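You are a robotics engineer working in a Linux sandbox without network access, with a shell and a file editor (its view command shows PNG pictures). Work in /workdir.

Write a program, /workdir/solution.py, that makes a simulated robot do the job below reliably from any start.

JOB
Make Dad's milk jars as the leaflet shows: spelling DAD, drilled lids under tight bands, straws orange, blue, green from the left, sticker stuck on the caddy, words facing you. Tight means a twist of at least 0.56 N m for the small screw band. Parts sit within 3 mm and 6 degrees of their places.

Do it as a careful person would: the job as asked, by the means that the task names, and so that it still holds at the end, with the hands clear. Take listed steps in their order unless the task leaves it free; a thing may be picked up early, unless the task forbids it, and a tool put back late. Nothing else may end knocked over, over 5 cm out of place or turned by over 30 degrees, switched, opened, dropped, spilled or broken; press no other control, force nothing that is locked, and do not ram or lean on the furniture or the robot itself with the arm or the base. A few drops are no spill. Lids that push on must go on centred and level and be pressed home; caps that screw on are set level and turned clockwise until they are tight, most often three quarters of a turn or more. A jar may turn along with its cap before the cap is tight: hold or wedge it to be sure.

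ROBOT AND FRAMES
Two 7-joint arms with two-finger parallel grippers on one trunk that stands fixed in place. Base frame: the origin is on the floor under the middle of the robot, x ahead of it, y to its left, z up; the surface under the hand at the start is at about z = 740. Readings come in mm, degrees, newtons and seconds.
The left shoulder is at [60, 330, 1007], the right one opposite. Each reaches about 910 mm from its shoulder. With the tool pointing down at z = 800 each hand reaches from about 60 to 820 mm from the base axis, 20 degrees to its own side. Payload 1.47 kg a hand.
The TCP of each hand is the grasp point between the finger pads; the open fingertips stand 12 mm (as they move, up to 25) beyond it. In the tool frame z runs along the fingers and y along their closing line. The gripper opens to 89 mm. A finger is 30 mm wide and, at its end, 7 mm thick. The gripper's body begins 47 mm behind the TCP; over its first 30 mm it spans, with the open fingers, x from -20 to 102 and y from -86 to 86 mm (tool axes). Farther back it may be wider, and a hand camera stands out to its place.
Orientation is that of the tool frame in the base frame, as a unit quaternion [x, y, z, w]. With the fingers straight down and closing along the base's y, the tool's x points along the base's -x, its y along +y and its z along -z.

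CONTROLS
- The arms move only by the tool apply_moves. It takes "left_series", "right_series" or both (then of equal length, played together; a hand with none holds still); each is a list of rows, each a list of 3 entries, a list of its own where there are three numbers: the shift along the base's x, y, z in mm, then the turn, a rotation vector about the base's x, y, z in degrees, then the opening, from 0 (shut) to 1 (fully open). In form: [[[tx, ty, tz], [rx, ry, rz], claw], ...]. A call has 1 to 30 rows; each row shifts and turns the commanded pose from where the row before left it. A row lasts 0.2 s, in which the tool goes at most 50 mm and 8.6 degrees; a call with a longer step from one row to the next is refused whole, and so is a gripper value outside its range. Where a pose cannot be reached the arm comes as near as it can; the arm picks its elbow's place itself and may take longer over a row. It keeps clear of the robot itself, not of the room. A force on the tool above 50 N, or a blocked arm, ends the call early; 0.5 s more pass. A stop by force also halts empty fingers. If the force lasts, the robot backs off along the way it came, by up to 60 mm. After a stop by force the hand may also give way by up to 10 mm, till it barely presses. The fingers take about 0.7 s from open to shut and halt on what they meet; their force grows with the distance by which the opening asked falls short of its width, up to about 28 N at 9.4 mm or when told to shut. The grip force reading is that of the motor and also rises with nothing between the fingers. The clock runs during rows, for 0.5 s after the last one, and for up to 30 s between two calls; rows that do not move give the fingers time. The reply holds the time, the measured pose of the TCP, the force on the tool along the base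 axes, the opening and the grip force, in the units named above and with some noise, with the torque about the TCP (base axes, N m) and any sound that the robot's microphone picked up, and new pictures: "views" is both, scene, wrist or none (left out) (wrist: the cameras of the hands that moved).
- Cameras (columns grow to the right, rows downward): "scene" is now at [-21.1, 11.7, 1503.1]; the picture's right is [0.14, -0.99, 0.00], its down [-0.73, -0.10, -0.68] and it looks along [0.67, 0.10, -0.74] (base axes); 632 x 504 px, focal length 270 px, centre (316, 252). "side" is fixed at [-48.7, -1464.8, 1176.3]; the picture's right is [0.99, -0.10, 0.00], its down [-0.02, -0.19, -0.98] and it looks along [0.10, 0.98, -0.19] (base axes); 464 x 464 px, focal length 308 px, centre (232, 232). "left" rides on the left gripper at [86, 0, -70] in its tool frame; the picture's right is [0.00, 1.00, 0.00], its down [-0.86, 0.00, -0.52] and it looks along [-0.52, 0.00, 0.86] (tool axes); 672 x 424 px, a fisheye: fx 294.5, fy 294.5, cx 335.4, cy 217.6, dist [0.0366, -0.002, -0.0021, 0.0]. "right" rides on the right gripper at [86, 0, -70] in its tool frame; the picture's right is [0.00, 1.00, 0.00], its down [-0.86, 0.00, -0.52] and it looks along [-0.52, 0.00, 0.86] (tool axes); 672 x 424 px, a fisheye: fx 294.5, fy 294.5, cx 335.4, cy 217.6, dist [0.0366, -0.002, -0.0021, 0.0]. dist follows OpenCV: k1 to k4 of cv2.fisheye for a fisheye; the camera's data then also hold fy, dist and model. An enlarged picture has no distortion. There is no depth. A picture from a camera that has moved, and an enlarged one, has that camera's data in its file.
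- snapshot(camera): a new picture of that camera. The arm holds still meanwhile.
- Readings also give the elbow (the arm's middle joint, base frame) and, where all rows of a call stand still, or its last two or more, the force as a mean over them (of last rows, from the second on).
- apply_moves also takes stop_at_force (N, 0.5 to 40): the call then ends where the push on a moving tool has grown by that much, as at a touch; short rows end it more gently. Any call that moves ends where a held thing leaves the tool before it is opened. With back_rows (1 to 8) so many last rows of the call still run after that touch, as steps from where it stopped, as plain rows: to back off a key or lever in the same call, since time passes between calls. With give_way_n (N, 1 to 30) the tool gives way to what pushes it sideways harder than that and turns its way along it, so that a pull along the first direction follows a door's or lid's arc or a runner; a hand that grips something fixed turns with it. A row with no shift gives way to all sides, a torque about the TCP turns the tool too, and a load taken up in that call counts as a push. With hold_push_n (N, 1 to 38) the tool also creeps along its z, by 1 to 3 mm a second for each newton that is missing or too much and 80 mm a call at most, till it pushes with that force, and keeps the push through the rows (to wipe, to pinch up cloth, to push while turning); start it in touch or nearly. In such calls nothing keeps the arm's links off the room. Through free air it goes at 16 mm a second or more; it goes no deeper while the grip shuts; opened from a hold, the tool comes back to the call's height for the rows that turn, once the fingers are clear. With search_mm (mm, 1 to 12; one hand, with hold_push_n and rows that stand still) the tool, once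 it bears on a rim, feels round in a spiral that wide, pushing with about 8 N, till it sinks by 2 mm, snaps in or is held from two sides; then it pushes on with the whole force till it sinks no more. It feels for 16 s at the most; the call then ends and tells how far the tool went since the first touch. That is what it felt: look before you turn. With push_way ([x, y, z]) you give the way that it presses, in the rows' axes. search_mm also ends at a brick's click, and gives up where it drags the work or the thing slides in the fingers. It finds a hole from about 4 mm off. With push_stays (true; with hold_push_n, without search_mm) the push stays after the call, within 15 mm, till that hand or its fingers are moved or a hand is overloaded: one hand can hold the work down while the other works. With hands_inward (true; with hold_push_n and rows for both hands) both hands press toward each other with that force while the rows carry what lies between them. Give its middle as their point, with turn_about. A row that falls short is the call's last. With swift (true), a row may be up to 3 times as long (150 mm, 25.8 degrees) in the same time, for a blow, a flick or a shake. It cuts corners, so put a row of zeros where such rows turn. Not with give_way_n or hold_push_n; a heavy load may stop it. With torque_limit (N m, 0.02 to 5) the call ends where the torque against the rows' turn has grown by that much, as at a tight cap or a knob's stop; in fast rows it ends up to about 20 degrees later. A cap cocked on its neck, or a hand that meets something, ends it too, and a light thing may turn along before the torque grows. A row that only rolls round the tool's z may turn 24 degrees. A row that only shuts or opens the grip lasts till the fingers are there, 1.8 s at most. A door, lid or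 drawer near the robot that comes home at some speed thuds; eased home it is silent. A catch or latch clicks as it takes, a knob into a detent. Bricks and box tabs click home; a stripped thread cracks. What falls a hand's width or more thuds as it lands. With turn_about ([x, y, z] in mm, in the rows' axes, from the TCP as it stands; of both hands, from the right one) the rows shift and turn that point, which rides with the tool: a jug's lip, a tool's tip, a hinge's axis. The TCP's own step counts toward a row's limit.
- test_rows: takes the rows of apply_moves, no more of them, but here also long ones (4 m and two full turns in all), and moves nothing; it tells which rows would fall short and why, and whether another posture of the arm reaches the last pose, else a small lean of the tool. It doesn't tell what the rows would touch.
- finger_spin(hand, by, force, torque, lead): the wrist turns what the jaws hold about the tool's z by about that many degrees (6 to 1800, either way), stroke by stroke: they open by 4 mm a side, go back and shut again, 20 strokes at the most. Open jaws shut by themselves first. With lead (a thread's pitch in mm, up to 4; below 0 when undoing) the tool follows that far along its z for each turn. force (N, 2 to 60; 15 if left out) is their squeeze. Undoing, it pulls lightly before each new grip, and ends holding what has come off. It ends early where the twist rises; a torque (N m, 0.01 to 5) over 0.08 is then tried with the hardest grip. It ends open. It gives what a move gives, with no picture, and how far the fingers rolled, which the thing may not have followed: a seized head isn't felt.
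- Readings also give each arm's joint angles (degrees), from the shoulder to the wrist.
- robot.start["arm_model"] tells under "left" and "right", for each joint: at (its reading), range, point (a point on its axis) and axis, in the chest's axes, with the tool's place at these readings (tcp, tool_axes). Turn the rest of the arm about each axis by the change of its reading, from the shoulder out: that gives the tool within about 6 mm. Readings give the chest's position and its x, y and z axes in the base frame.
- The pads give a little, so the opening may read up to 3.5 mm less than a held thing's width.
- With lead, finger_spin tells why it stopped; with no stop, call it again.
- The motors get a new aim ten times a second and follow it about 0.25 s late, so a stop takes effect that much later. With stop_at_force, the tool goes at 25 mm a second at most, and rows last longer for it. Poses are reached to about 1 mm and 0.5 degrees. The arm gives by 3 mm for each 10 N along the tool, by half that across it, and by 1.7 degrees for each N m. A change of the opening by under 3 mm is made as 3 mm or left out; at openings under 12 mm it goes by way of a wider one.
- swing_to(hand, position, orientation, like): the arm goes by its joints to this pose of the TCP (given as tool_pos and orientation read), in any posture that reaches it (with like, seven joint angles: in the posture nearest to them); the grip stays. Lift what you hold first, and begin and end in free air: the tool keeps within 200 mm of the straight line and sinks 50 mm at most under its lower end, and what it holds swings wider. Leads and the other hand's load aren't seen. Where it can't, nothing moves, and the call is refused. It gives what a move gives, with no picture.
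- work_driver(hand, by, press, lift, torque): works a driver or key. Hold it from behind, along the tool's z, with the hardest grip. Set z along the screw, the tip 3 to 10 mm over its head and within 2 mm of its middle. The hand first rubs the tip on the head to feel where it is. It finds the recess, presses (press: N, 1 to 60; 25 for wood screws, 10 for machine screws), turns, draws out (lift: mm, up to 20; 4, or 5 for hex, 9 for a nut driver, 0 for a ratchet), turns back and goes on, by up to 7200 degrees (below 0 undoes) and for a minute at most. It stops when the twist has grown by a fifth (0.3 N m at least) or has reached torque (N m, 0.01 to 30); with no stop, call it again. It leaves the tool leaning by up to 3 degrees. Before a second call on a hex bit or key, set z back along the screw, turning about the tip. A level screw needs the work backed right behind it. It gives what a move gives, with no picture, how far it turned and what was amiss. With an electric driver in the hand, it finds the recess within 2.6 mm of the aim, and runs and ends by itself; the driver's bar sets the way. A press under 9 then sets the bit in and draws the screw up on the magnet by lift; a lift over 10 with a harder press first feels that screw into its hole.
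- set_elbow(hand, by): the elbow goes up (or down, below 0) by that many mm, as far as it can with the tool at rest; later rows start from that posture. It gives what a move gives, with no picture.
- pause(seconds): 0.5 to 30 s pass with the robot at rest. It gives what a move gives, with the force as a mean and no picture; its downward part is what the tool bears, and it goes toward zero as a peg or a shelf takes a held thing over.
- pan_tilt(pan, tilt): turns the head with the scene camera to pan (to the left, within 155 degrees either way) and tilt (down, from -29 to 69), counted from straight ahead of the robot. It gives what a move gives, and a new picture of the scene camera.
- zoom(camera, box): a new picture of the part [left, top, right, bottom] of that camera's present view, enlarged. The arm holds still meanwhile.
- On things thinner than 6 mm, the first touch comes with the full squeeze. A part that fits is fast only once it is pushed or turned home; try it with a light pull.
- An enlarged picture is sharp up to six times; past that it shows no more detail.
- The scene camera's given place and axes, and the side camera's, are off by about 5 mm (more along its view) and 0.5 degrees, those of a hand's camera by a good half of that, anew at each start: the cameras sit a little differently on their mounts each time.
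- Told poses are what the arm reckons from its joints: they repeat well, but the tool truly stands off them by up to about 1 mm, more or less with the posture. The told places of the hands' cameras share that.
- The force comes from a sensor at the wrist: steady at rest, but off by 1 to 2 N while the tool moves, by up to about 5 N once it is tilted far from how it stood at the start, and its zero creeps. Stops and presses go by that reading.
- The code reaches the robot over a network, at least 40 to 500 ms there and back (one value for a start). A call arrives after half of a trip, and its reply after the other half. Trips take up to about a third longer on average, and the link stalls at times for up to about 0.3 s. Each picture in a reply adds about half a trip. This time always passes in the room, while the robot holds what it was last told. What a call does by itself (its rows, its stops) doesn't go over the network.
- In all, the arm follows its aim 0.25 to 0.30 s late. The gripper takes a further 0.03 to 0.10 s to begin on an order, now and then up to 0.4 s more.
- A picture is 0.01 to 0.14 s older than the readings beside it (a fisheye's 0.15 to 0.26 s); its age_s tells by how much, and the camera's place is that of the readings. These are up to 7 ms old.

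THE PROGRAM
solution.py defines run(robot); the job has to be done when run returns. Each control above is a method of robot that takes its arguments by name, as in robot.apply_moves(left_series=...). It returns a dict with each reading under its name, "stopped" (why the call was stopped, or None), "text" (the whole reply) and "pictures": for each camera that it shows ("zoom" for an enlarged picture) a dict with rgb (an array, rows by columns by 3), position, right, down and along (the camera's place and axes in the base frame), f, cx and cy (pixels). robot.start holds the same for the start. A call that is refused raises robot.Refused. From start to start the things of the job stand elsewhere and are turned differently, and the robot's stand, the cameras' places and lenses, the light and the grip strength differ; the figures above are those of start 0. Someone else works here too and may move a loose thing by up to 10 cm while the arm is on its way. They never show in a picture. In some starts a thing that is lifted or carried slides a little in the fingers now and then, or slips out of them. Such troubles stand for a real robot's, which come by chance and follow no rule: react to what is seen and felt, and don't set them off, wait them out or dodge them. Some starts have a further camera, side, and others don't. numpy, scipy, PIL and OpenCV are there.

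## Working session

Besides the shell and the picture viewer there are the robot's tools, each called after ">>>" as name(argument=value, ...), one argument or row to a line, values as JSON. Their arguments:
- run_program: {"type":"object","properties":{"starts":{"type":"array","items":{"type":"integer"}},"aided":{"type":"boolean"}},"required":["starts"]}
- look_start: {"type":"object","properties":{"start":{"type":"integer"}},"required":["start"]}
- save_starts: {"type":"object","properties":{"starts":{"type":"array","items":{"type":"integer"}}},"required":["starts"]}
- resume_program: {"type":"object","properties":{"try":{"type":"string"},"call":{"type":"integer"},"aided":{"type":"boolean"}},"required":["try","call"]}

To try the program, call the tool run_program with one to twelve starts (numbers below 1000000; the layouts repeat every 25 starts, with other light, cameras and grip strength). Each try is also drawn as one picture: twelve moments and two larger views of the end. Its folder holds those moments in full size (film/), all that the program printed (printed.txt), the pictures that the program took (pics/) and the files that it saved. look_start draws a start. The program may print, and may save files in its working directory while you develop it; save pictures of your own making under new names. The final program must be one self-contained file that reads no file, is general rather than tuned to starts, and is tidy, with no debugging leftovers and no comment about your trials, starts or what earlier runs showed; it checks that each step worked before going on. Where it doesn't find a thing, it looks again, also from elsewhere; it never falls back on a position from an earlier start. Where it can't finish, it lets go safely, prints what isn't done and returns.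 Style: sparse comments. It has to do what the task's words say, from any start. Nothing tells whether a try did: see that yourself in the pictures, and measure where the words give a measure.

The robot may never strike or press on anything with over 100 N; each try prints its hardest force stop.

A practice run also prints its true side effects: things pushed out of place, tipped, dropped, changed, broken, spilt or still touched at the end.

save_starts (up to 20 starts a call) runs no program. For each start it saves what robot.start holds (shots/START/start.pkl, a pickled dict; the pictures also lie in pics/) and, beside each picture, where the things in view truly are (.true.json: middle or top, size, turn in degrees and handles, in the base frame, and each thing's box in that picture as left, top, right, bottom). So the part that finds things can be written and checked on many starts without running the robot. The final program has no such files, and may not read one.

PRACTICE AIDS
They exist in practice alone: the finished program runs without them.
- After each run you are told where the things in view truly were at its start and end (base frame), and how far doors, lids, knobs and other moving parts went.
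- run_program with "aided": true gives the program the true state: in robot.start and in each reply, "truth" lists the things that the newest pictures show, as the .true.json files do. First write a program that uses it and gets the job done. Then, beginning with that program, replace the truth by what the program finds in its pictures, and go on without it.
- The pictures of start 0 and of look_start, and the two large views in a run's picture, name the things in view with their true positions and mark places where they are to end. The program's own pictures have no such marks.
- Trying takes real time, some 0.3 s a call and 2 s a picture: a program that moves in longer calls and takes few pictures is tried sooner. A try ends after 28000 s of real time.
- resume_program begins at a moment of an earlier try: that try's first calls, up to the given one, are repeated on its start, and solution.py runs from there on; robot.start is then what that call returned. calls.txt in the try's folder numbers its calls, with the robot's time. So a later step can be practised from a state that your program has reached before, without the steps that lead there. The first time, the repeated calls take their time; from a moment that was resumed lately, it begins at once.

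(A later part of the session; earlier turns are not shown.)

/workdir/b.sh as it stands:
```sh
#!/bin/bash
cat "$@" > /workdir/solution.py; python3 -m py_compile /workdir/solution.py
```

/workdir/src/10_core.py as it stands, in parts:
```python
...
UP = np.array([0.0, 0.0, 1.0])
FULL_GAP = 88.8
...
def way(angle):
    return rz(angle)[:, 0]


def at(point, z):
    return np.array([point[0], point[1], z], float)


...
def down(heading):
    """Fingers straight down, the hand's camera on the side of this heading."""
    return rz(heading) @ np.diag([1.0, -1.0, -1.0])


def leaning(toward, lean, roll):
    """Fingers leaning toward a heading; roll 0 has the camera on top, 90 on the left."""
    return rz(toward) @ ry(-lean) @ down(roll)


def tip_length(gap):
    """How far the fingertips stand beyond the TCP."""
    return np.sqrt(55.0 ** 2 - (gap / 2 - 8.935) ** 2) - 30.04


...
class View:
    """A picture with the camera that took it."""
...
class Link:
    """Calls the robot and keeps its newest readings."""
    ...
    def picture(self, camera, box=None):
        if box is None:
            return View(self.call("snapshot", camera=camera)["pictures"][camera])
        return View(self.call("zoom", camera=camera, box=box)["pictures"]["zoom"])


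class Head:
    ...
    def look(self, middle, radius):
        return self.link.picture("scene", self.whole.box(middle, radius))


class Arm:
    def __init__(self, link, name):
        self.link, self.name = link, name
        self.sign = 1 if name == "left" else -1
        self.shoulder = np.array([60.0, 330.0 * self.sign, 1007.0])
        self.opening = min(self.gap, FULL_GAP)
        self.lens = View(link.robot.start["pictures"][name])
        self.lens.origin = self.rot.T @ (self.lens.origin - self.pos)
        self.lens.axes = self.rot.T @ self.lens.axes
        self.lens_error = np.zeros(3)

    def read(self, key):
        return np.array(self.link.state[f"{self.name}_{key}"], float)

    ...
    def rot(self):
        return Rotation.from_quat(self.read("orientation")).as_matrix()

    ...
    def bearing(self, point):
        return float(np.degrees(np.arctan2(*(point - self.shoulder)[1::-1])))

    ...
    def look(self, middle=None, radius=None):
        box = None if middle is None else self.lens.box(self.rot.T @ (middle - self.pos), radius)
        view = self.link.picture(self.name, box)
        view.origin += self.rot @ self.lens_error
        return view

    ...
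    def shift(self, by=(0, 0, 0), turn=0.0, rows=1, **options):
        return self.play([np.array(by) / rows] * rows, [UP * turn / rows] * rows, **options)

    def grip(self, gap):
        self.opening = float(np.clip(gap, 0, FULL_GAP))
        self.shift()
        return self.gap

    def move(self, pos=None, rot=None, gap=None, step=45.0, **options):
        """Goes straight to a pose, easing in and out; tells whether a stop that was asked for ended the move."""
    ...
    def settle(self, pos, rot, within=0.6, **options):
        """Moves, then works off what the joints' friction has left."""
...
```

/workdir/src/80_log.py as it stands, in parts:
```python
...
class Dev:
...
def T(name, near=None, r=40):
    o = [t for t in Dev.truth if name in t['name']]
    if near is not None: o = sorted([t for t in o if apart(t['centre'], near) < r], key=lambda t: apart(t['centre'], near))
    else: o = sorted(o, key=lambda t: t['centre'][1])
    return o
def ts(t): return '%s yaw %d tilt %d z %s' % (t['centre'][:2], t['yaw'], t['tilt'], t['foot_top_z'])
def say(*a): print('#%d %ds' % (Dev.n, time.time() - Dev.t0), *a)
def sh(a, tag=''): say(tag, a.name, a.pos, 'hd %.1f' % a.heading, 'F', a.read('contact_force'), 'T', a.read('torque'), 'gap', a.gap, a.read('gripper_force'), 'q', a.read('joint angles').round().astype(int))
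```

View /workdir/runs/022_start10/film.png

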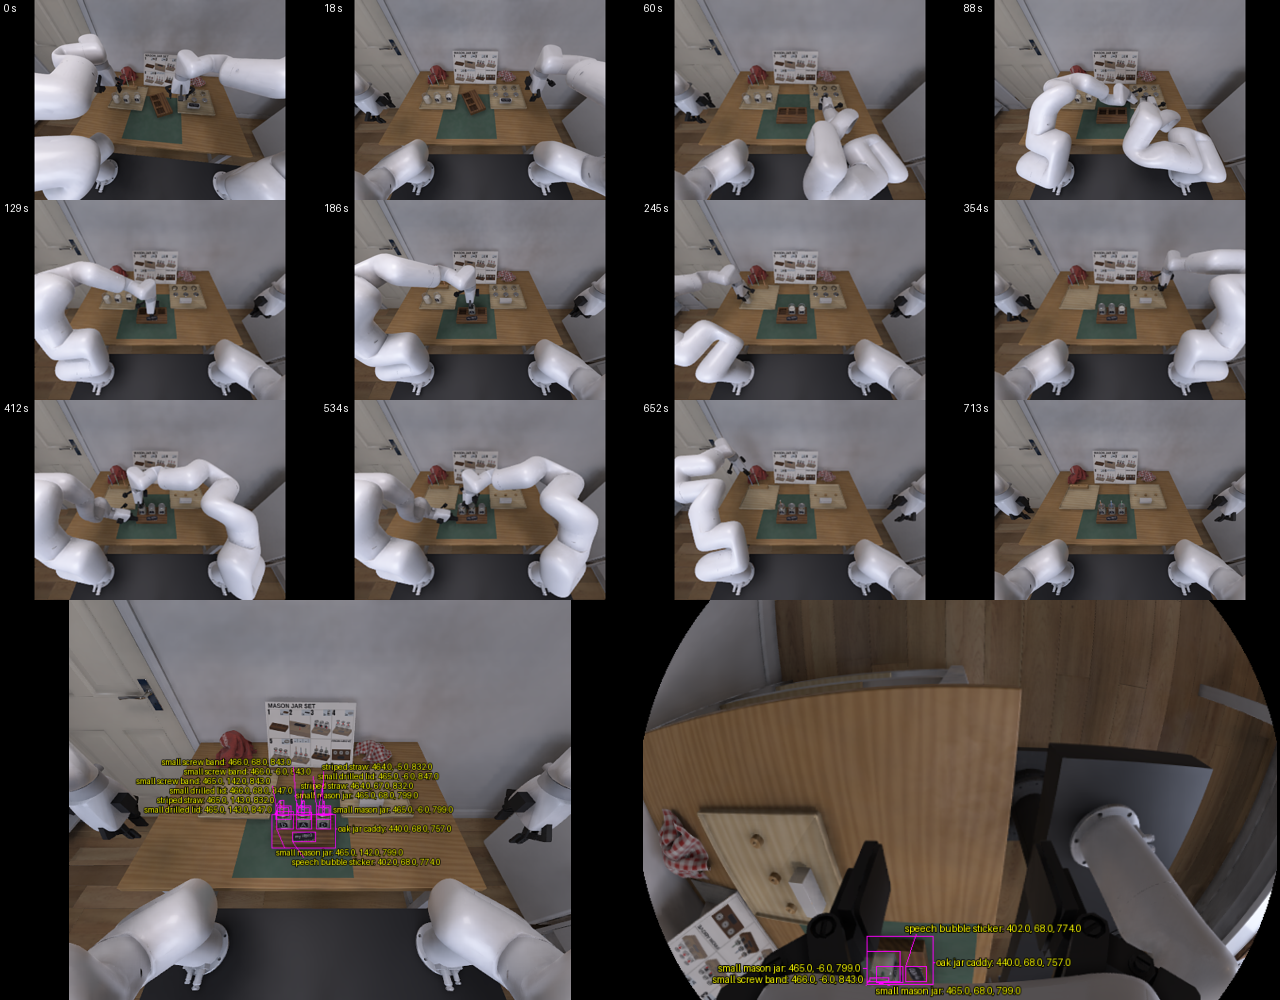

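View /workdir/pics/leaf.png

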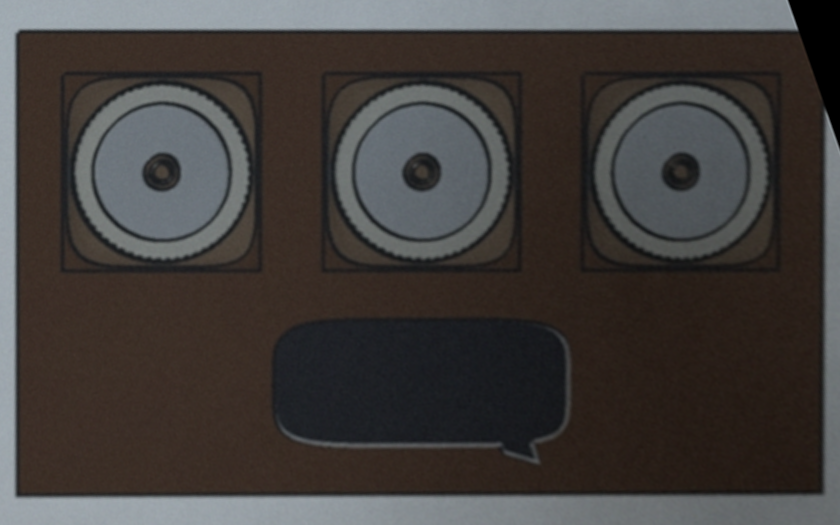

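```bash
cd /workdir; python3 - <<'E'
s=open('src/10_core.py').read()
s=s.replace('self.lens = View(link.robot.start["pictures"][name])','self.lens = link.picture(name)')
open('src/10_core.py','w').write(s)
E
cat > dev/s1.py <<'E'
def run(robot):
    link=Link(robot);L=Arm(link,'left');R=Arm(link,'right');R.opening=0;L.opening=FULL_GAP
    C=np.array([440,68,0.]);cy=0
    def on(u,v,z): return at(C+u*way(cy+90)+v*way(cy),z)
    def st(tag):
        Dev.tag=tag;L.look(on(0,-34,780),65);t=T('sticker');say(tag,ts(t[0]) if t else None,'L',L.pos,L.read('contact_force'),'R',R.pos,R.read('contact_force'),R.gap)
    st('start')
    RL=leaning(cy,-10,90);pl=on(0,-20,774)-RL[:,2]*24.3
    L.move(pl+[0,0,40],RL,gap=0);L.settle(pl+[0,0,14],RL);L.move(pl-[0,0,3],stop_at_force=2);st('touch')
    L.shift(rows=8,hold_push_n=8,push_way=[0,0,-1],push_stays=True);st('push');R.grip(6);st('open')
    for k in range(7):
        R.shift(-3*way(cy));st('out%d'%k)
    L.move(pl+[0,0,20]);st('up')
E
./b.sh src/10_core.py src/80_log.py dev/s1.py
```

```text
(no output)
```

>>> resume_program(
  try="022_start10",
  call=77,
  aided=true,
)

```text
start 10: the program ran to its end; ended at 135 s after 29 calls; force stops 0; side effects: none; picture: runs/023_start10/film.png
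truly, at the start (base frame, mm): oak jar caddy middle [579.0, 67.0, 757.0], turned 25.0 degrees; small mason jar middle [592.0, 362.0, 793.0], turned -91.0 degrees; small drilled lid middle [660.0, -135.0, 759.0], turned -90.0 degrees; striped straw middle [756.0, 338.0, 825.0], turned -91.0 degrees; small mason jar middle [604.0, 268.0, 793.0], turned -91.0 degrees; small drilled lid middle [660.0, -227.0, 759.0], turned -90.0 degrees; striped straw middle [759.0, 458.0, 825.0], turned -91.0 degrees; small mason jar middle [584.0, 454.0, 793.0], turned 79.0 degrees; small drilled lid middle [660.0, -319.0, 759.0], turned -90.0 degrees; striped straw middle [758.0, 398.0, 825.0], turned -91.0 degrees; speech bubble sticker middle [570.0, -210.0, 786.0], turned -90.0 degrees; small screw band middle [747.0, -135.0, 753.0], turned -90.0 degrees; small screw band middle [747.0, -319.0, 753.0], turned -90.0 degrees; small screw band middle [747.0, -227.0, 753.0], turned -90.0 degrees; lid tray middle [655.0, -230.0, 763.0], turned -90.0 degrees; jar tray middle [652.0, 360.0, 760.0], turned -91.0 degrees
truly, at the end (base frame, mm): oak jar caddy middle [440.0, 68.0, 757.0], turned -90.0 degrees; small mason jar middle [592.0, 362.0, 793.0], turned -91.0 degrees; small drilled lid middle [661.0, -135.0, 759.0], turned -90.0 degrees; small mason jar middle [604.0, 268.0, 793.0], turned -91.0 degrees; small drilled lid middle [661.0, -227.0, 759.0], turned -90.0 degrees; striped straw middle [759.0, 458.0, 825.0], turned -91.0 degrees; small mason jar middle [584.0, 454.0, 793.0], turned 79.0 degrees; small drilled lid middle [661.0, -319.0, 759.0], turned -90.0 degrees; striped straw middle [758.0, 398.0, 825.0], turned -91.0 degrees; speech bubble sticker middle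 [404.0, 68.0, 774.0], turned -86.0 degrees; small screw band middle [748.0, -135.0, 753.0], turned -90.0 degrees; small screw band middle [748.0, -319.0, 753.0], turned -90.0 degrees; small screw band middle [748.0, -227.0, 753.0], turned -90.0 degrees; lid tray middle [656.0, -230.0, 763.0], turned -90.0 degrees; jar tray middle [652.0, 360.0, 760.0], turned -91.0 degrees
#3 417s start [407.0, 68.0] yaw -88 tilt 21 z [774.0, 789.0] L [419.6  28.  889.8] [-0.4  0.1  0.3] R [375.8  68.1 793.4] [1.9 3.7 1.7] 0.5
#8 435s touch [407.0, 68.0] yaw -88 tilt 21 z [774.0, 789.0] L [424.7  68.3 801. ] [0.2 0.7 1.7] R [375.9  68.  793.5] [2.4 3.8 0.1] 0.5
#10 446s push [407.0, 68.0] yaw -88 tilt 21 z [774.0, 789.0] L [424.9  67.8 800.6] [-0.5  1.8  7.5] R [375.8  67.9 793.4] [ 2.4  3.1 -1.3] 0.5
#12 452s open [407.0, 68.0] yaw -88 tilt 22 z [774.0, 789.0] L [424.7  67.7 800.8] [-0.5  1.6  7.2] R [375.2  68.4 794.7] [1.7 3.  1.3] 6.5
#14 457s out0 [406.0, 67.0] yaw -87 tilt 22 z [774.0, 789.0] L [424.7  67.6 800.7] [-0.5  1.3  7.3] R [374.8  68.2 794.8] [5.5 4.7 2.1] 6.5
#16 461s out1 [406.0, 67.0] yaw -86 tilt 20 z [774.0, 788.0] L [424.5  67.4 800.4] [-0.8  1.   7.3] R [371.3  67.2 794.3] [5.1 2.6 0.8] 6.5
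#18 467s out2 [405.0, 68.0] yaw -86 tilt 18 z [774.0, 787.0] L [424.8  67.2 799.8] [ 0.1 -0.5  5.7] R [367.5  67.9 793.4] [5.  3.4 1.3] 6.5
#20 472s out3 [404.0, 68.0] yaw -86 tilt 3 z [774.0, 777.0] L [424.1  67.4 799.1] [-2.4  1.8 10.6] R [364.2  67.7 793.8] [3.6 3.  1. ] 6.8
#22 477s out4 [404.0, 68.0] yaw -86 tilt 2 z [774.0, 776.0] L [424.6  67.4 799.1] [-1.6  1.3  8. ] R [360.3  67.8 792.6] [ 2.9  3.7 -1.2] 6.8
#24 481s out5 [404.0, 68.0] yaw -86 tilt 0 z [774.0, 774.0] L [424.9  67.6 798.6] [0.  0.1 7.2] R [357.6  67.5 792.9] [ 2.9  3.4 -1.2] 6.8
#26 486s out6 [404.0, 68.0] yaw -86 tilt 0 z [774.0, 774.0] L [424.9  67.6 798.6] [ 0.2 -0.1  7.2] R [355.   68.8 793.2] [ 2.6  3.7 -1.2] 6.8
#29 493s up [404.0, 68.0] yaw -86 tilt 0 z [774.0, 775.0] L [423.3  68.2 818.5] [-0.4 -0.3  0.4] R [355.   68.  793.2] [ 2.9  3.6 -1.3] 6.8
```

```bash
cd /workdir; cat > dev/s1.py <<'E'
def run(robot):
    link=Link(robot);L=Arm(link,'left');R=Arm(link,'right');R.opening=0;L.opening=FULL_GAP
    C=np.array([440,68,0.]);cy=0
    def on(u,v,z): return at(C+u*way(cy+90)+v*way(cy),z)
    def st(tag):
        Dev.tag=tag;L.look(on(0,-34,780),65);t=T('sticker');say(tag,ts(t[0]) if t else None,'L',L.pos,L.read('contact_force'),L.read('torque'),'R',R.pos,R.read('contact_force'),R.gap)
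    L.move(on(0,0,900),down(0),gap=44);st('start')
    pl=on(0,-6,774+tip_length(44))
    L.settle(pl+[0,0,14],down(0));st('over');L.move(pl-[0,0,3],stop_at_force=2);st('touch')
    L.shift(rows=10,hold_push_n=16,push_way=[0,0,-1],push_stays=True);st('push');R.grip(6);st('open')
    R.shift(-21*way(cy),rows=2);st('out')
    L.move(pl+[0,0,20]);st('up')
E
./b.sh src/10_core.py src/80_log.py dev/s1.py
```

```text
(no output)
```

>>> resume_program(
  try="022_start10",
  call=77,
  aided=true,
)

```text
start 10: the program crashed; ended at 130 s after 15 calls; force stops 0; side effects: sip sticker is still touched; picture: runs/024_start10/film.png
truly, at the start (base frame, mm): oak jar caddy middle [579.0, 67.0, 757.0], turned 25.0 degrees; small mason jar middle [592.0, 362.0, 793.0], turned -91.0 degrees; small drilled lid middle [660.0, -135.0, 759.0], turned -90.0 degrees; striped straw middle [756.0, 338.0, 825.0], turned -91.0 degrees; small mason jar middle [604.0, 268.0, 793.0], turned -91.0 degrees; small drilled lid middle [660.0, -227.0, 759.0], turned -90.0 degrees; striped straw middle [759.0, 458.0, 825.0], turned -91.0 degrees; small mason jar middle [584.0, 454.0, 793.0], turned 79.0 degrees; small drilled lid middle [660.0, -319.0, 759.0], turned -90.0 degrees; striped straw middle [758.0, 398.0, 825.0], turned -91.0 degrees; speech bubble sticker middle [570.0, -210.0, 786.0], turned -90.0 degrees; small screw band middle [747.0, -135.0, 753.0], turned -90.0 degrees; small screw band middle [747.0, -319.0, 753.0], turned -90.0 degrees; small screw band middle [747.0, -227.0, 753.0], turned -90.0 degrees; lid tray middle [655.0, -230.0, 763.0], turned -90.0 degrees; jar tray middle [652.0, 360.0, 760.0], turned -91.0 degrees
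truly, at the end (base frame, mm): oak jar caddy middle [440.0, 68.0, 757.0], turned -90.0 degrees; small mason jar middle [592.0, 362.0, 793.0], turned -91.0 degrees; small drilled lid middle [661.0, -135.0, 759.0], turned -90.0 degrees; small mason jar middle [604.0, 268.0, 793.0], turned -91.0 degrees; small drilled lid middle [661.0, -227.0, 759.0], turned -90.0 degrees; striped straw middle [759.0, 458.0, 825.0], turned -91.0 degrees; small mason jar middle [584.0, 454.0, 793.0], turned 79.0 degrees; small drilled lid middle [661.0, -319.0, 759.0], turned -90.0 degrees; speech bubble sticker middle [388.0, 69.0, 779.0], turned -85.0 degrees; small screw band middle [748.0, -135.0, 753.0], turned -90.0 degrees; small screw band middle [748.0, -319.0, 753.0], turned -90.0 degrees; small screw band middle [748.0, -227.0, 753.0], turned -90.0 degrees; lid tray middle [656.0, -230.0, 763.0], turned -90.0 degrees; jar tray middle [652.0, 360.0, 760.0], turned -91.0 degrees
#4 20s start [407.0, 68.0] yaw -88 tilt 21 z [774.0, 788.0] L [440.7  67.7 899.9] [-0.3  0.1  0.1] [-0.01 -0.04  0.  ] R [375.9  68.1 793.3] [1.9 3.3 1.8] 0.5
#6 29s over [407.0, 68.0] yaw -88 tilt 21 z [774.0, 788.0] L [433.5  67.8 811.6] [-0.4  0.1  0.2] [ 0.   -0.06  0.  ] R [375.9  68.1 793.3] [2.2 3.2 1.8] 0.5
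#8 37s touch [407.0, 68.0] yaw -88 tilt 21 z [774.0, 789.0] L [434.9  68.3 800.3] [0.1 0.6 0.9] [-0.03 -0.03  0.  ] R [375.9  68.1 793.4] [2.8 3.4 0.2] 0.5
#10 54s push [407.0, 68.0] yaw -88 tilt 21 z [774.0, 789.0] L [438.7  65.8 796.6] [ 3.2 -0.8 13. ] [-0.12  0.04  0.07] R [375.9  68.  793.6] [ 2.4  2.9 -0.2] 0.5
#12 60s open [406.0, 68.0] yaw -87 tilt 21 z [774.0, 789.0] L [438.6  64.3 796. ] [ 1.6 -1.3 16.6] [-0.04  0.13  0.08] R [375.8  68.1 794.5] [3.1 3.6 1.1] 4.7
#14 66s out [388.0, 69.0] yaw -85 tilt 15 z [774.0, 785.0] L [438.6  65.6 795.8] [ 2.9 -0.8 11.1] [-0.23 -0.07  0.01] R [354.5  67.7 792.7] [ 2.8  3.8 -1.2] 5.2
   #15 apply_moves stopped: stopped in row 1 (left hand): the held thing left the tool; the commanded pose is now the measured one
Traceback (most recent call last):
  File "solution.py", line 272, in run
    L.move(pl+[0,0,20]);st('up')
    ~~~~~~^^^^^^^^^^^^^
  File "solution.py", line 202, in move
    raise Trouble(f"the {self.name} hand was stopped: {self.link.state['stopped']}")
<run_path>.Trouble: the left hand was stopped: stopped in row 1 (left hand): the held thing left the tool; the commanded pose is now the measured one
```

```bash
cd /workdir; python3 dev/lg.py 024_start10 3 520 start over push open out up
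```

```text
(no output)
```

View /workdir/pics/m.png

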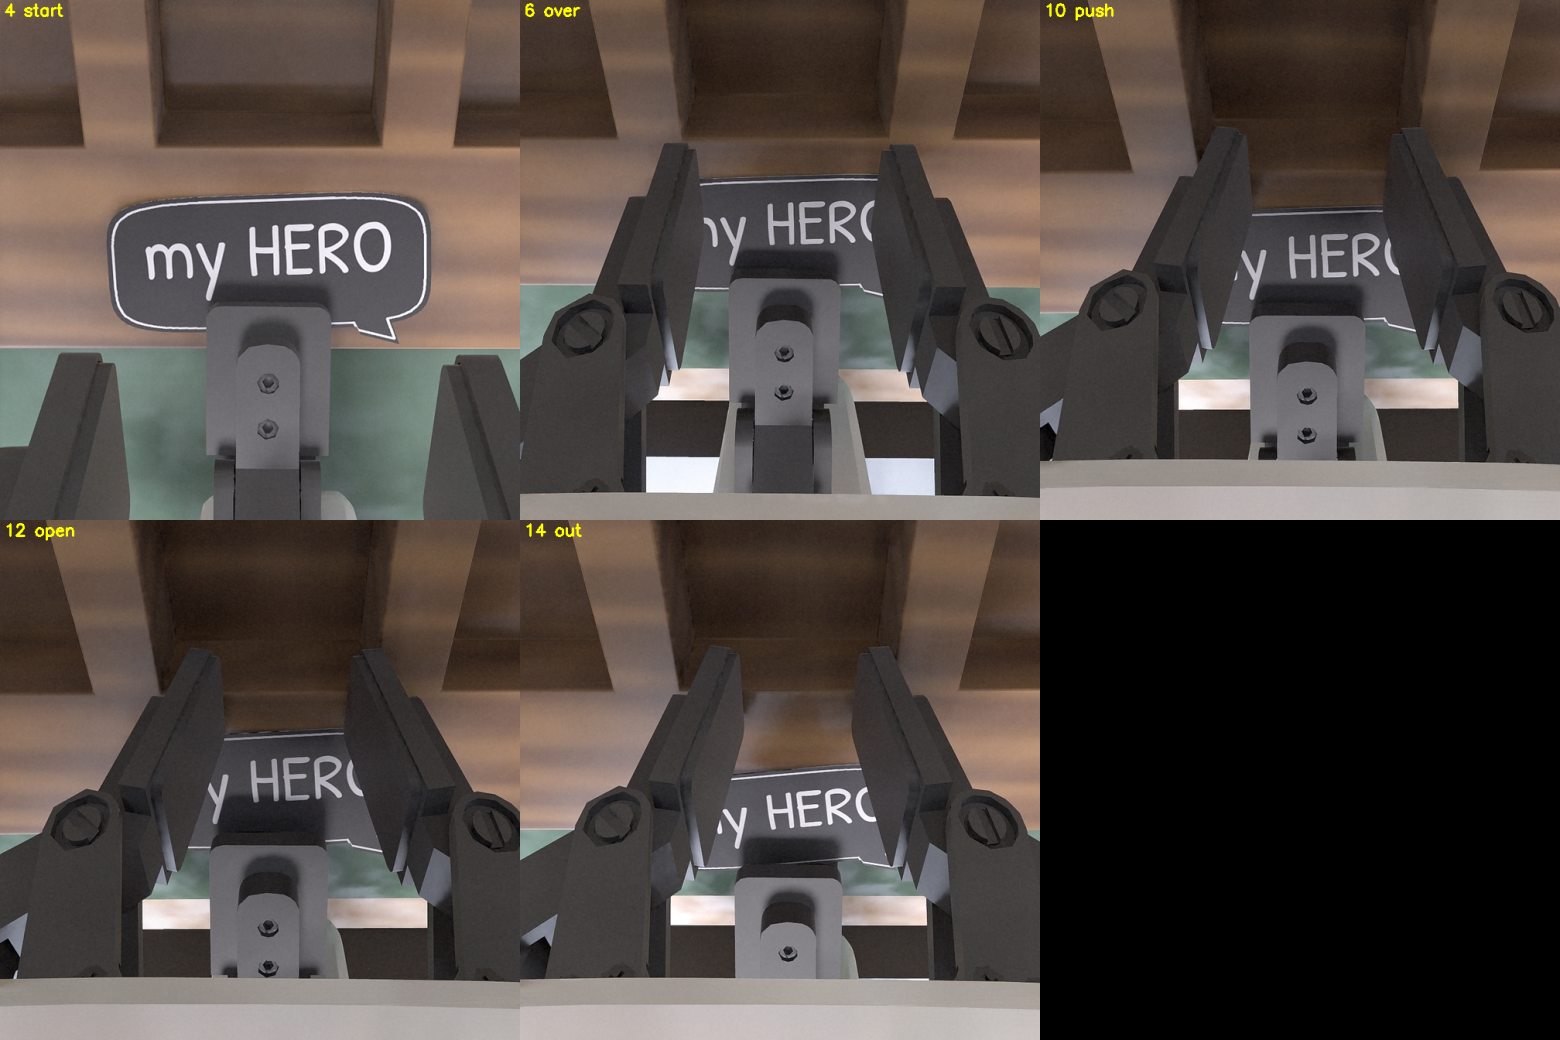

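```bash
cd /workdir; cat > dev/s1.py <<'E'
def run(robot):
    link=Link(robot);L=Arm(link,'left');R=Arm(link,'right');R.opening=0;L.opening=FULL_GAP
    C=np.array([440,68,0.]);cy=0
    def on(u,v,z): return at(C+u*way(cy+90)+v*way(cy),z)
    def st(tag):
        Dev.tag=tag;L.look(on(0,-34,780),65);t=T('sticker');say(tag,ts(t[0]) if t else None,'L',L.pos,L.read('contact_force'),L.read('torque'),'R',R.pos,R.read('contact_force'),R.gap)
    L.move(on(0,0,900),down(0),gap=44);st('start')
    pl=on(0,-9,774+tip_length(44))
    L.settle(pl+[0,0,14],down(0));L.move(pl-[0,0,3],stop_at_force=2);st('touch')
    L.shift(rows=10,hold_push_n=14,push_way=(-.5*way(L.bearing(L.pos))-UP).tolist(),push_stays=True);st('push');R.grip(6);st('open')
    R.shift(-21*way(cy),rows=3);st('out');R.shift(rows=3);st('out')
    L.shift([0,0,20]);st('up')
E
./b.sh src/10_core.py src/80_log.py dev/s1.py
```

```text
(no output)
```

>>> resume_program(
  try="022_start10",
  call=77,
  aided=true,
)

```text
start 10: the program ran to its end; ended at 134 s after 21 calls; force stops 0; side effects: none; picture: runs/025_start10/film.png
truly, at the start (base frame, mm): oak jar caddy middle [579.0, 67.0, 757.0], turned 25.0 degrees; small mason jar middle [592.0, 362.0, 793.0], turned -91.0 degrees; small drilled lid middle [660.0, -135.0, 759.0], turned -90.0 degrees; striped straw middle [756.0, 338.0, 825.0], turned -91.0 degrees; small mason jar middle [604.0, 268.0, 793.0], turned -91.0 degrees; small drilled lid middle [660.0, -227.0, 759.0], turned -90.0 degrees; striped straw middle [759.0, 458.0, 825.0], turned -91.0 degrees; small mason jar middle [584.0, 454.0, 793.0], turned 79.0 degrees; small drilled lid middle [660.0, -319.0, 759.0], turned -90.0 degrees; striped straw middle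 [758.0, 398.0, 825.0], turned -91.0 degrees; speech bubble sticker middle [570.0, -210.0, 786.0], turned -90.0 degrees; small screw band middle [747.0, -135.0, 753.0], turned -90.0 degrees; small screw band middle [747.0, -319.0, 753.0], turned -90.0 degrees; small screw band middle [747.0, -227.0, 753.0], turned -90.0 degrees; lid tray middle [655.0, -230.0, 763.0], turned -90.0 degrees; jar tray middle [652.0, 360.0, 760.0], turned -91.0 degrees
truly, at the end (base frame, mm): oak jar caddy middle [440.0, 68.0, 757.0], turned -90.0 degrees; small mason jar middle [592.0, 362.0, 793.0], turned -91.0 degrees; small drilled lid middle [661.0, -135.0, 759.0], turned -90.0 degrees; striped straw middle [756.0, 338.0, 825.0], turned -91.0 degrees; small mason jar middle [604.0, 268.0, 793.0], turned -91.0 degrees; small drilled lid middle [661.0, -227.0, 759.0], turned -90.0 degrees; striped straw middle [759.0, 458.0, 825.0], turned -91.0 degrees; small mason jar middle [584.0, 454.0, 793.0], turned 79.0 degrees; small drilled lid middle [661.0, -319.0, 759.0], turned -90.0 degrees; speech bubble sticker middle [402.0, 68.0, 774.0], turned -83.0 degrees; small screw band middle [748.0, -135.0, 753.0], turned -90.0 degrees; small screw band middle [748.0, -319.0, 753.0], turned -90.0 degrees; small screw band middle [748.0, -227.0, 753.0], turned -90.0 degrees; lid tray middle [656.0, -230.0, 763.0], turned -90.0 degrees; jar tray middle [652.0, 360.0, 760.0], turned -91.0 degrees
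#4 23s start [407.0, 68.0] yaw -88 tilt 21 z [774.0, 788.0] L [440.3  67.7 900.4] [-0.4  0.1  0.2] [-0.01 -0.07  0.  ] R [375.9  68.1 793.3] [2.  3.5 1.5] 0.5
#11 47s touch [407.0, 68.0] yaw -88 tilt 21 z [774.0, 789.0] L [430.5  68.8 802. ] [-0.2  0.6  1.4] [-0.01 -0.08  0.  ] R [375.8  68.1 793.4] [2.2 3.5 0.2] 0.5
#13 61s push [407.0, 68.0] yaw -88 tilt 21 z [773.0, 788.0] L [431.5  68.3 801.4] [ 0.6 -0.4 15.3] [-0.1   0.14  0.03] R [375.8  68.1 793.2] [ 2.1  3.9 -1.5] 0.5
#15 67s open [407.0, 68.0] yaw -88 tilt 21 z [773.0, 789.0] L [431.4  68.3 801.4] [ 0.7 -0.3 15.1] [-0.12  0.16  0.02] R [375.6  68.1 794.9] [2.3 3.8 1.6] 5.7
#17 73s out [402.0, 68.0] yaw -82 tilt 0 z [774.0, 775.0] L [429.5  69.3 798.5] [-0.8  0.7 14.4] [0.01 0.14 0.06] R [354.9  67.6 793.4] [ 2.7  3.8 -1.1] 6.0
#19 78s out [402.0, 68.0] yaw -83 tilt 0 z [774.0, 775.0] L [429.5  69.  798.4] [-0.9  0.7 16.2] [0.05 0.17 0.03] R [354.8  68.1 793.5] [ 2.7  3.5 -1.3] 6.0
   #20 apply_moves stopped: stopped in row 1 (left hand): the held thing left the tool; the commanded pose is now the measured one
#21 82s up [402.0, 68.0] yaw -83 tilt 0 z [774.0, 775.0] L [425.6  72.2 810.5] [-0.1  0.2  0.3] [-0.02 -0.03  0.01] R [355.1  68.  793.4] [ 2.8  3.6 -1. ] 6.0
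```

```bash
cd /workdir; cat > dev/s1.py <<'E'
def run(robot):
    link=Link(robot);L=Arm(link,'left');R=Arm(link,'right');R.opening=0;L.opening=FULL_GAP
    C=np.array([440,68,0.]);cy=0
    def on(u,v,z): return at(C+u*way(cy+90)+v*way(cy),z)
    def st(tag):
        Dev.tag=tag;L.look(on(0,-34,780),65);t=T('sticker');say(tag,ts(t[0]) if t else None,'L',L.pos,L.read('contact_force'),L.read('torque'),'R',R.pos,R.read('contact_force')-[2.7,3.7,-1.2],R.gap)
    L.move(on(0,0,900),down(0),gap=44)
    pl=on(0,-7,774+tip_length(44))
    L.settle(pl+[0,0,14],down(0));L.move(pl-[0,0,3],stop_at_force=2)
    L.shift(rows=10,hold_push_n=10,push_way=(-.5*way(L.bearing(L.pos))-UP).tolist(),push_stays=True);st('push');R.opening=6;R.shift([0,0,3],rows=2);R.shift(rows=3);st('open')
    for k in range(8):
        R.shift(-2*way(cy),rows=5);st('out')
    R.shift(-6*way(cy),rows=3);st('out')
    L.shift([0,0,20]);st('up')
E
./b.sh src/10_core.py src/80_log.py dev/s1.py
```

```text
(no output)
```

>>> resume_program(
  try="022_start10",
  call=77,
  aided=true,
)

```text
start 10: the program ran to its end; ended at 149 s after 33 calls; force stops 0; side effects: none; picture: runs/026_start10/film.png
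truly, at the start (base frame, mm): oak jar caddy middle [579.0, 67.0, 757.0], turned 25.0 degrees; small mason jar middle [592.0, 362.0, 793.0], turned -91.0 degrees; small drilled lid middle [660.0, -135.0, 759.0], turned -90.0 degrees; striped straw middle [756.0, 338.0, 825.0], turned -91.0 degrees; small mason jar middle [604.0, 268.0, 793.0], turned -91.0 degrees; small drilled lid middle [660.0, -227.0, 759.0], turned -90.0 degrees; striped straw middle [759.0, 458.0, 825.0], turned -91.0 degrees; small mason jar middle [584.0, 454.0, 793.0], turned 79.0 degrees; small drilled lid middle [660.0, -319.0, 759.0], turned -90.0 degrees; striped straw middle [758.0, 398.0, 825.0], turned -91.0 degrees; speech bubble sticker middle [570.0, -210.0, 786.0], turned -90.0 degrees; small screw band middle [747.0, -135.0, 753.0], turned -90.0 degrees; small screw band middle [747.0, -319.0, 753.0], turned -90.0 degrees; small screw band middle [747.0, -227.0, 753.0], turned -90.0 degrees; lid tray middle [655.0, -230.0, 763.0], turned -90.0 degrees; jar tray middle [652.0, 360.0, 760.0], turned -91.0 degrees
truly, at the end (base frame, mm): oak jar caddy middle [440.0, 68.0, 757.0], turned -90.0 degrees; small mason jar middle [592.0, 362.0, 793.0], turned -91.0 degrees; small drilled lid middle [661.0, -135.0, 759.0], turned -90.0 degrees; small mason jar middle [604.0, 268.0, 793.0], turned -91.0 degrees; small drilled lid middle [661.0, -227.0, 759.0], turned -90.0 degrees; striped straw middle [759.0, 458.0, 825.0], turned -91.0 degrees; small mason jar middle [584.0, 454.0, 793.0], turned 79.0 degrees; small drilled lid middle [661.0, -319.0, 759.0], turned -90.0 degrees; speech bubble sticker middle [404.0, 68.0, 774.0], turned -87.0 degrees; small screw band middle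 [748.0, -135.0, 753.0], turned -90.0 degrees; small screw band middle [748.0, -319.0, 753.0], turned -90.0 degrees; small screw band middle [748.0, -227.0, 753.0], turned -90.0 degrees; lid tray middle [656.0, -230.0, 763.0], turned -90.0 degrees; jar tray middle [652.0, 360.0, 760.0], turned -91.0 degrees
#10 55s push [407.0, 68.0] yaw -88 tilt 21 z [773.0, 789.0] L [433.9  68.1 799.7] [ 2.8 -1.2  8.2] [-0.11 -0.03  0.06] R [375.6  68.2 793.4] [-0.9  0.4  0.5] 0.5
#13 67s open [406.0, 68.0] yaw -88 tilt 21 z [773.0, 788.0] L [433.6  67.7 799.4] [ 0.2 -0.7 10.6] [-0.09  0.02  0.02] R [375.4  68.2 796.4] [-1.4  0.2  1. ] 6.8
#15 73s out [406.0, 68.0] yaw -88 tilt 21 z [773.0, 788.0] L [433.5  67.8 799.4] [ 0.  -0.7 11.1] [-0.07  0.03  0.03] R [374.9  68.1 796.4] [ 1.9  0.8 -0.2] 6.8
#17 81s out [406.0, 68.0] yaw -88 tilt 20 z [773.0, 788.0] L [433.3  67.6 799.1] [-0.4 -0.7 11.2] [-0.06  0.05  0.02] R [372.9  67.8 796.3] [2.5 0.1 0.3] 6.8
#19 87s out [405.0, 68.0] yaw -88 tilt 19 z [773.0, 787.0] L [433.1  67.6 799. ] [-0.4 -0.7 11. ] [-0.06  0.07  0.02] R [371.1  67.6 796.3] [ 2.4 -0.1  0.1] 6.8
#21 94s out [405.0, 68.0] yaw -88 tilt 18 z [773.0, 786.0] L [432.9  67.6 798.9] [-0.7 -0.9 11.1] [0.   0.07 0.03] R [368.8  67.9 796.4] [2.9 0.3 0.2] 6.8
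#23 102s out [404.0, 68.0] yaw -87 tilt 4 z [774.0, 777.0] L [432.6  68.3 797.9] [-0.3 -0.5  8.5] [-0.04  0.03  0.03] R [365.5  67.9 796.4] [ 0.  -0.4  0.6] 6.8
#25 108s out [404.0, 68.0] yaw -87 tilt 4 z [774.0, 777.0] L [432.6  68.4 797.8] [-0.2 -0.4  9.9] [-0.03  0.06 -0.01] R [364.4  68.  796.4] [ 0.1  0.2 -0.1] 6.8
#27 114s out [404.0, 68.0] yaw -87 tilt 4 z [774.0, 777.0] L [432.6  68.4 797.8] [-0.3 -0.3 10.2] [-0.03  0.05  0.02] R [362.1  68.  796.6] [ 0.1  0.  -0.2] 6.8
#29 120s out [404.0, 68.0] yaw -87 tilt 4 z [774.0, 777.0] L [432.6  68.4 797.8] [-0.3 -0.4 10.1] [-0.03  0.04 -0.01] R [360.   67.6 796.7] [-0.1 -0.1  0. ] 6.8
#31 125s out [404.0, 68.0] yaw -87 tilt 4 z [774.0, 777.0] L [432.6  68.4 797.8] [-0.1 -0.4 10.1] [-0.04  0.06  0.  ] R [354.2  68.7 796.6] [ 0.  -0.1 -0.1] 6.8
#33 128s up [404.0, 68.0] yaw -87 tilt 0 z [774.0, 775.0] L [430.1  70.7 812.1] [-0.8 -0.2  0. ] [ 0.05 -0.11  0.  ] R [354.4  68.7 796.6] [-0.1 -0.1  0. ] 6.8
```

```bash
cd /workdir; tail -3 runs/026_start10/calls.txt; cat > dev/s2.py <<'E'
def run(robot):
    link=Link(robot);L=Arm(link,'left');R=Arm(link,'right');R.opening=6;L.opening=44
    C=np.array([440,68,0.]);cy=0
    def on(u,v,z): return at(C+u*way(cy+90)+v*way(cy),z)
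    def st(tag):
        Dev.tag=tag;L.look(on(0,-34,780),65);t=T('sticker');say(tag,ts(t[0]) if t else None,'L',L.pos,L.read('contact_force'),L.read('torque'))
    R.shift([-10,-40,60],rows=5)
    for f in (3,8):
        pl=on(0,-36,774+tip_length(44))
        L.settle(pl+[0,0,8],down(0));L.move(pl-[0,0,3],stop_at_force=1.5)
        L.shift(rows=5,hold_push_n=f);st('push')
        L.shift([4,0,0],rows=8,hold_push_n=f);st('slide')
        L.shift(turn=-4,rows=8,hold_push_n=f);st('turn')
        L.shift([0,0,12]);st('up')
E
./b.sh src/10_core.py src/80_log.py dev/s2.py
```

```text
108 147.2 s zoom
109 148.3 s apply_moves
110 148.5 s zoom
```

>>> resume_program(
  try="026_start10",
  call=110,
  aided=true,
)

```text
start 10: the program ran to its end; ended at 177 s after 30 calls; force stops 0; side effects: none; picture: runs/027_start10/film.png
truly, at the start (base frame, mm): oak jar caddy middle [579.0, 67.0, 757.0], turned 25.0 degrees; small mason jar middle [592.0, 362.0, 793.0], turned -91.0 degrees; small drilled lid middle [660.0, -135.0, 759.0], turned -90.0 degrees; striped straw middle [756.0, 338.0, 825.0], turned -91.0 degrees; small mason jar middle [604.0, 268.0, 793.0], turned -91.0 degrees; small drilled lid middle [660.0, -227.0, 759.0], turned -90.0 degrees; striped straw middle [759.0, 458.0, 825.0], turned -91.0 degrees; small mason jar middle [584.0, 454.0, 793.0], turned 79.0 degrees; small drilled lid middle [660.0, -319.0, 759.0], turned -90.0 degrees; striped straw middle [758.0, 398.0, 825.0], turned -91.0 degrees; speech bubble sticker middle [570.0, -210.0, 786.0], turned -90.0 degrees; small screw band middle [747.0, -135.0, 753.0], turned -90.0 degrees; small screw band middle [747.0, -319.0, 753.0], turned -90.0 degrees; small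 screw band middle [747.0, -227.0, 753.0], turned -90.0 degrees; lid tray middle [655.0, -230.0, 763.0], turned -90.0 degrees; jar tray middle [652.0, 360.0, 760.0], turned -91.0 degrees
truly, at the end (base frame, mm): oak jar caddy middle [440.0, 68.0, 757.0], turned -90.0 degrees; small mason jar middle [592.0, 362.0, 793.0], turned -91.0 degrees; small drilled lid middle [661.0, -135.0, 759.0], turned -90.0 degrees; striped straw middle [756.0, 338.0, 825.0], turned -91.0 degrees; small mason jar middle [604.0, 268.0, 793.0], turned -91.0 degrees; small drilled lid middle [661.0, -227.0, 759.0], turned -90.0 degrees; small mason jar middle [584.0, 454.0, 793.0], turned 79.0 degrees; small drilled lid middle [661.0, -319.0, 759.0], turned -90.0 degrees; speech bubble sticker middle [404.0, 68.0, 774.0], turned -87.0 degrees; small screw band middle [748.0, -135.0, 753.0], turned -90.0 degrees; small screw band middle [748.0, -319.0, 753.0], turned -90.0 degrees; small screw band middle [748.0, -227.0, 753.0], turned -90.0 degrees; lid tray middle [656.0, -230.0, 763.0], turned -90.0 degrees; jar tray middle [652.0, 360.0, 760.0], turned -91.0 degrees
#11 137s push [404.0, 68.0] yaw -87 tilt 0 z [774.0, 775.0] L [404.3  68.1 798.3] [-1.1 -0.7  2.9] [ 0.08 -0.06  0.01]
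#13 146s slide [404.0, 68.0] yaw -87 tilt 0 z [774.0, 775.0] L [407.6  68.4 798.1] [-1.8 -0.3  2.7] [ 0.07 -0.04  0.02]
#15 153s turn [404.0, 68.0] yaw -87 tilt 0 z [774.0, 775.0] L [407.7  68.4 798. ] [-2.   0.4  3.5] [ 0.07 -0.08  0.04]
#17 157s up [404.0, 68.0] yaw -87 tilt 0 z [774.0, 775.0] L [408.3  68.3 809.7] [-0.5 -0.1  0.1] [ 0.02 -0.06  0.  ]
#24 171s push [404.0, 68.0] yaw -87 tilt 0 z [774.0, 775.0] L [404.   67.6 798.1] [-1.9  2.2  6.3] [ 0.   -0.01  0.  ]
#26 178s slide [404.0, 68.0] yaw -87 tilt 0 z [774.0, 775.0] L [406.8  66.5 798. ] [-5.1  1.1  9.1] [0.02 0.05 0.01]
#28 187s turn [404.0, 68.0] yaw -87 tilt 0 z [774.0, 775.0] L [408.5  66.  798.2] [-2.8  0.6  9.8] [0.05 0.03 0.11]
#30 190s up [404.0, 68.0] yaw -87 tilt 0 z [774.0, 775.0] L [407.9  68.  806.3] [-0.7  0.4  0.3] [-0.03 -0.13  0.  ]
```

```bash
cd /workdir; cat > dev/s1.py <<'E'
def run(robot):
    link=Link(robot);L=Arm(link,'left');R=Arm(link,'right');R.opening=0;L.opening=FULL_GAP
    C=np.array([440,68,0.]);cy=0
    def on(u,v,z): return at(C+u*way(cy+90)+v*way(cy),z)
    def st(tag):
        Dev.tag=tag;L.look(on(0,-34,780),65);t=T('sticker');say(tag,ts(t[0]) if t else None,'L',L.pos,L.read('contact_force'),L.read('torque'),'R',R.pos,R.read('contact_force')-[2.7,3.7,-1.2],R.gap)
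    RL=leaning(180,32,180);N=on(0,-51,788.5)
    pl=N+(9-tip_length(44))*RL[:,2]-15*RL[:,0]
    L.move(pl-50*RL[:,2]-4*RL[:,0],RL,gap=44);L.settle(pl-22*RL[:,2]-4*RL[:,0],RL);st('over');sh(L)
    print(L.move(pl-4*RL[:,0],stop_at_force=3));st('down');sh(L)
    print(L.move(pl+2*RL[:,0],stop_at_force=1,step=.5));st('touch')
    R.opening=6;R.shift([0,0,3],rows=2);R.shift(rows=3);st('open')
    for k in range(5):
        R.shift(-3*R.rot[:,2],rows=3);st('out')
    R.shift(-6*way(cy),rows=3);st('out')
    L.shift(-20*RL[:,2]);st('up')
E
./b.sh src/10_core.py src/80_log.py dev/s1.py
```

```text
(no output)
```

>>> resume_program(
  try="022_start10",
  call=77,
  aided=true,
)

```text
start 10: the program ran to its end; ended at 141 s after 27 calls; force stops 0; side effects: none; picture: runs/028_start10/film.png
truly, at the start (base frame, mm): oak jar caddy middle [579.0, 67.0, 757.0], turned 25.0 degrees; small mason jar middle [592.0, 362.0, 793.0], turned -91.0 degrees; small drilled lid middle [660.0, -135.0, 759.0], turned -90.0 degrees; striped straw middle [756.0, 338.0, 825.0], turned -91.0 degrees; small mason jar middle [604.0, 268.0, 793.0], turned -91.0 degrees; small drilled lid middle [660.0, -227.0, 759.0], turned -90.0 degrees; striped straw middle [759.0, 458.0, 825.0], turned -91.0 degrees; small mason jar middle [584.0, 454.0, 793.0], turned 79.0 degrees; small drilled lid middle [660.0, -319.0, 759.0], turned -90.0 degrees; striped straw middle [758.0, 398.0, 825.0], turned -91.0 degrees; speech bubble sticker middle [570.0, -210.0, 786.0], turned -90.0 degrees; small screw band middle [747.0, -135.0, 753.0], turned -90.0 degrees; small screw band middle [747.0, -319.0, 753.0], turned -90.0 degrees; small screw band middle [747.0, -227.0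, 753.0], turned -90.0 degrees; lid tray middle [655.0, -230.0, 763.0], turned -90.0 degrees; jar tray middle [652.0, 360.0, 760.0], turned -91.0 degrees
truly, at the end (base frame, mm): oak jar caddy middle [440.0, 68.0, 757.0], turned -90.0 degrees; small mason jar middle [592.0, 362.0, 793.0], turned -91.0 degrees; small drilled lid middle [661.0, -135.0, 759.0], turned -90.0 degrees; striped straw middle [756.0, 338.0, 825.0], turned -91.0 degrees; small mason jar middle [604.0, 268.0, 793.0], turned -91.0 degrees; small drilled lid middle [661.0, -227.0, 759.0], turned -90.0 degrees; small mason jar middle [584.0, 454.0, 793.0], turned 79.0 degrees; small drilled lid middle [661.0, -319.0, 759.0], turned -90.0 degrees; speech bubble sticker middle [406.0, 68.0, 776.0], turned -87.0 degrees; small screw band middle [748.0, -135.0, 753.0], turned -90.0 degrees; small screw band middle [748.0, -319.0, 753.0], turned -90.0 degrees; small screw band middle [748.0, -227.0, 753.0], turned -90.0 degrees; lid tray middle [656.0, -230.0, 763.0], turned -90.0 degrees; jar tray middle [652.0, 360.0, 760.0], turned -91.0 degrees
#6 31s over [407.0, 68.0] yaw -88 tilt 21 z [774.0, 788.0] L [392.3  68.  829. ] [-0.5  0.2  0.4] [-0.01 -0.12  0.  ] R [375.9  68.1 793.3] [-1.1 -0.4  3. ] 0.5
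#6 31s  left [392.3  68.  829. ] hd 0.2 F [-0.5  0.2  0.4] T [-0.01 -0.12  0.  ] gap 43.9 0.0 q [-15  34  51 110  -8  74  41]
False
#8 38s down [407.0, 68.0] yaw -88 tilt 21 z [774.0, 788.0] L [380.2  67.7 811.2] [-0.5  0.   0.2] [ 0.02 -0.1  -0.01] R [375.9  68.1 793.3] [-0.7 -0.4  3. ] 0.5
#8 38s  left [380.2  67.7 811.2] hd 0.2 F [-0.5  0.   0.2] T [ 0.02 -0.1  -0.01] gap 43.9 0.1 q [-14  34  50 114  -8  70  41]
True
#10 56s touch [407.0, 68.0] yaw -88 tilt 21 z [774.0, 789.0] L [384.9  68.  807.8] [-1.1  0.1  0.7] [-0.01 -0.13 -0.01] R [376.   68.1 793.4] [-0.2  0.1  1.4] 0.5
#13 66s open [408.0, 68.0] yaw -87 tilt 21 z [774.0, 789.0] L [384.9  67.9 807.7] [-0.8  0.1  0.6] [ 0.01 -0.15 -0.01] R [375.5  68.1 796.5] [ 0.2 -0.2 -0.2] 5.2
#15 70s out [408.0, 68.0] yaw -86 tilt 22 z [774.0, 789.0] L [384.9  68.  807.7] [-0.8  0.1  0.7] [ 0.01 -0.16 -0.01] R [373.1  67.8 797.5] [ 0.1  0.  -0.1] 5.2
#17 75s out [407.0, 68.0] yaw -87 tilt 22 z [774.0, 789.0] L [384.9  68.  807.7] [-0.7 -0.1  0.7] [ 0.02 -0.15 -0.02] R [370.6  68.1 798.6] [ 0.  -0.1  0. ] 5.2
#19 80s out [406.0, 68.0] yaw -87 tilt 6 z [774.0, 778.0] L [384.9  68.  807.7] [-0.7  0.1  0.5] [ 0.   -0.13 -0.01] R [368.2  68.5 799.7] [ 0.1  0.  -0.1] 5.2
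#21 83s out [406.0, 68.0] yaw -87 tilt 6 z [774.0, 778.0] L [384.9  68.  807.7] [-0.7  0.   0.4] [ 0.01 -0.13 -0.02] R [364.7  68.6 801.1] [ 0.  -0.2 -0.1] 5.2
#23 86s out [406.0, 68.0] yaw -87 tilt 6 z [774.0, 778.0] L [384.9  67.9 807.7] [-0.8 -0.1  0.6] [ 0.03 -0.16 -0.02] R [362.5  68.4 802.3] [ 0.   0.2 -0.1] 5.2
#25 89s out [406.0, 68.0] yaw -87 tilt 6 z [774.0, 778.0] L [384.9  68.  807.7] [-0.7  0.   0.6] [ 0.01 -0.13 -0.02] R [356.5  68.3 802.4] [0.  0.2 0.2] 5.2
#27 91s up [406.0, 68.0] yaw -87 tilt 6 z [774.0, 778.0] L [395.7  68.3 824.5] [-0.8 -0.2  0.6] [ 0.04 -0.15 -0.03] R [356.5  68.3 802.4] [ 0.1  0.1 -0.2] 5.2
```

```bash
cd /workdir; python3 dev/lg.py 028_start10 3 520 over down touch out:1,4 up
```

```text
(no output)
```

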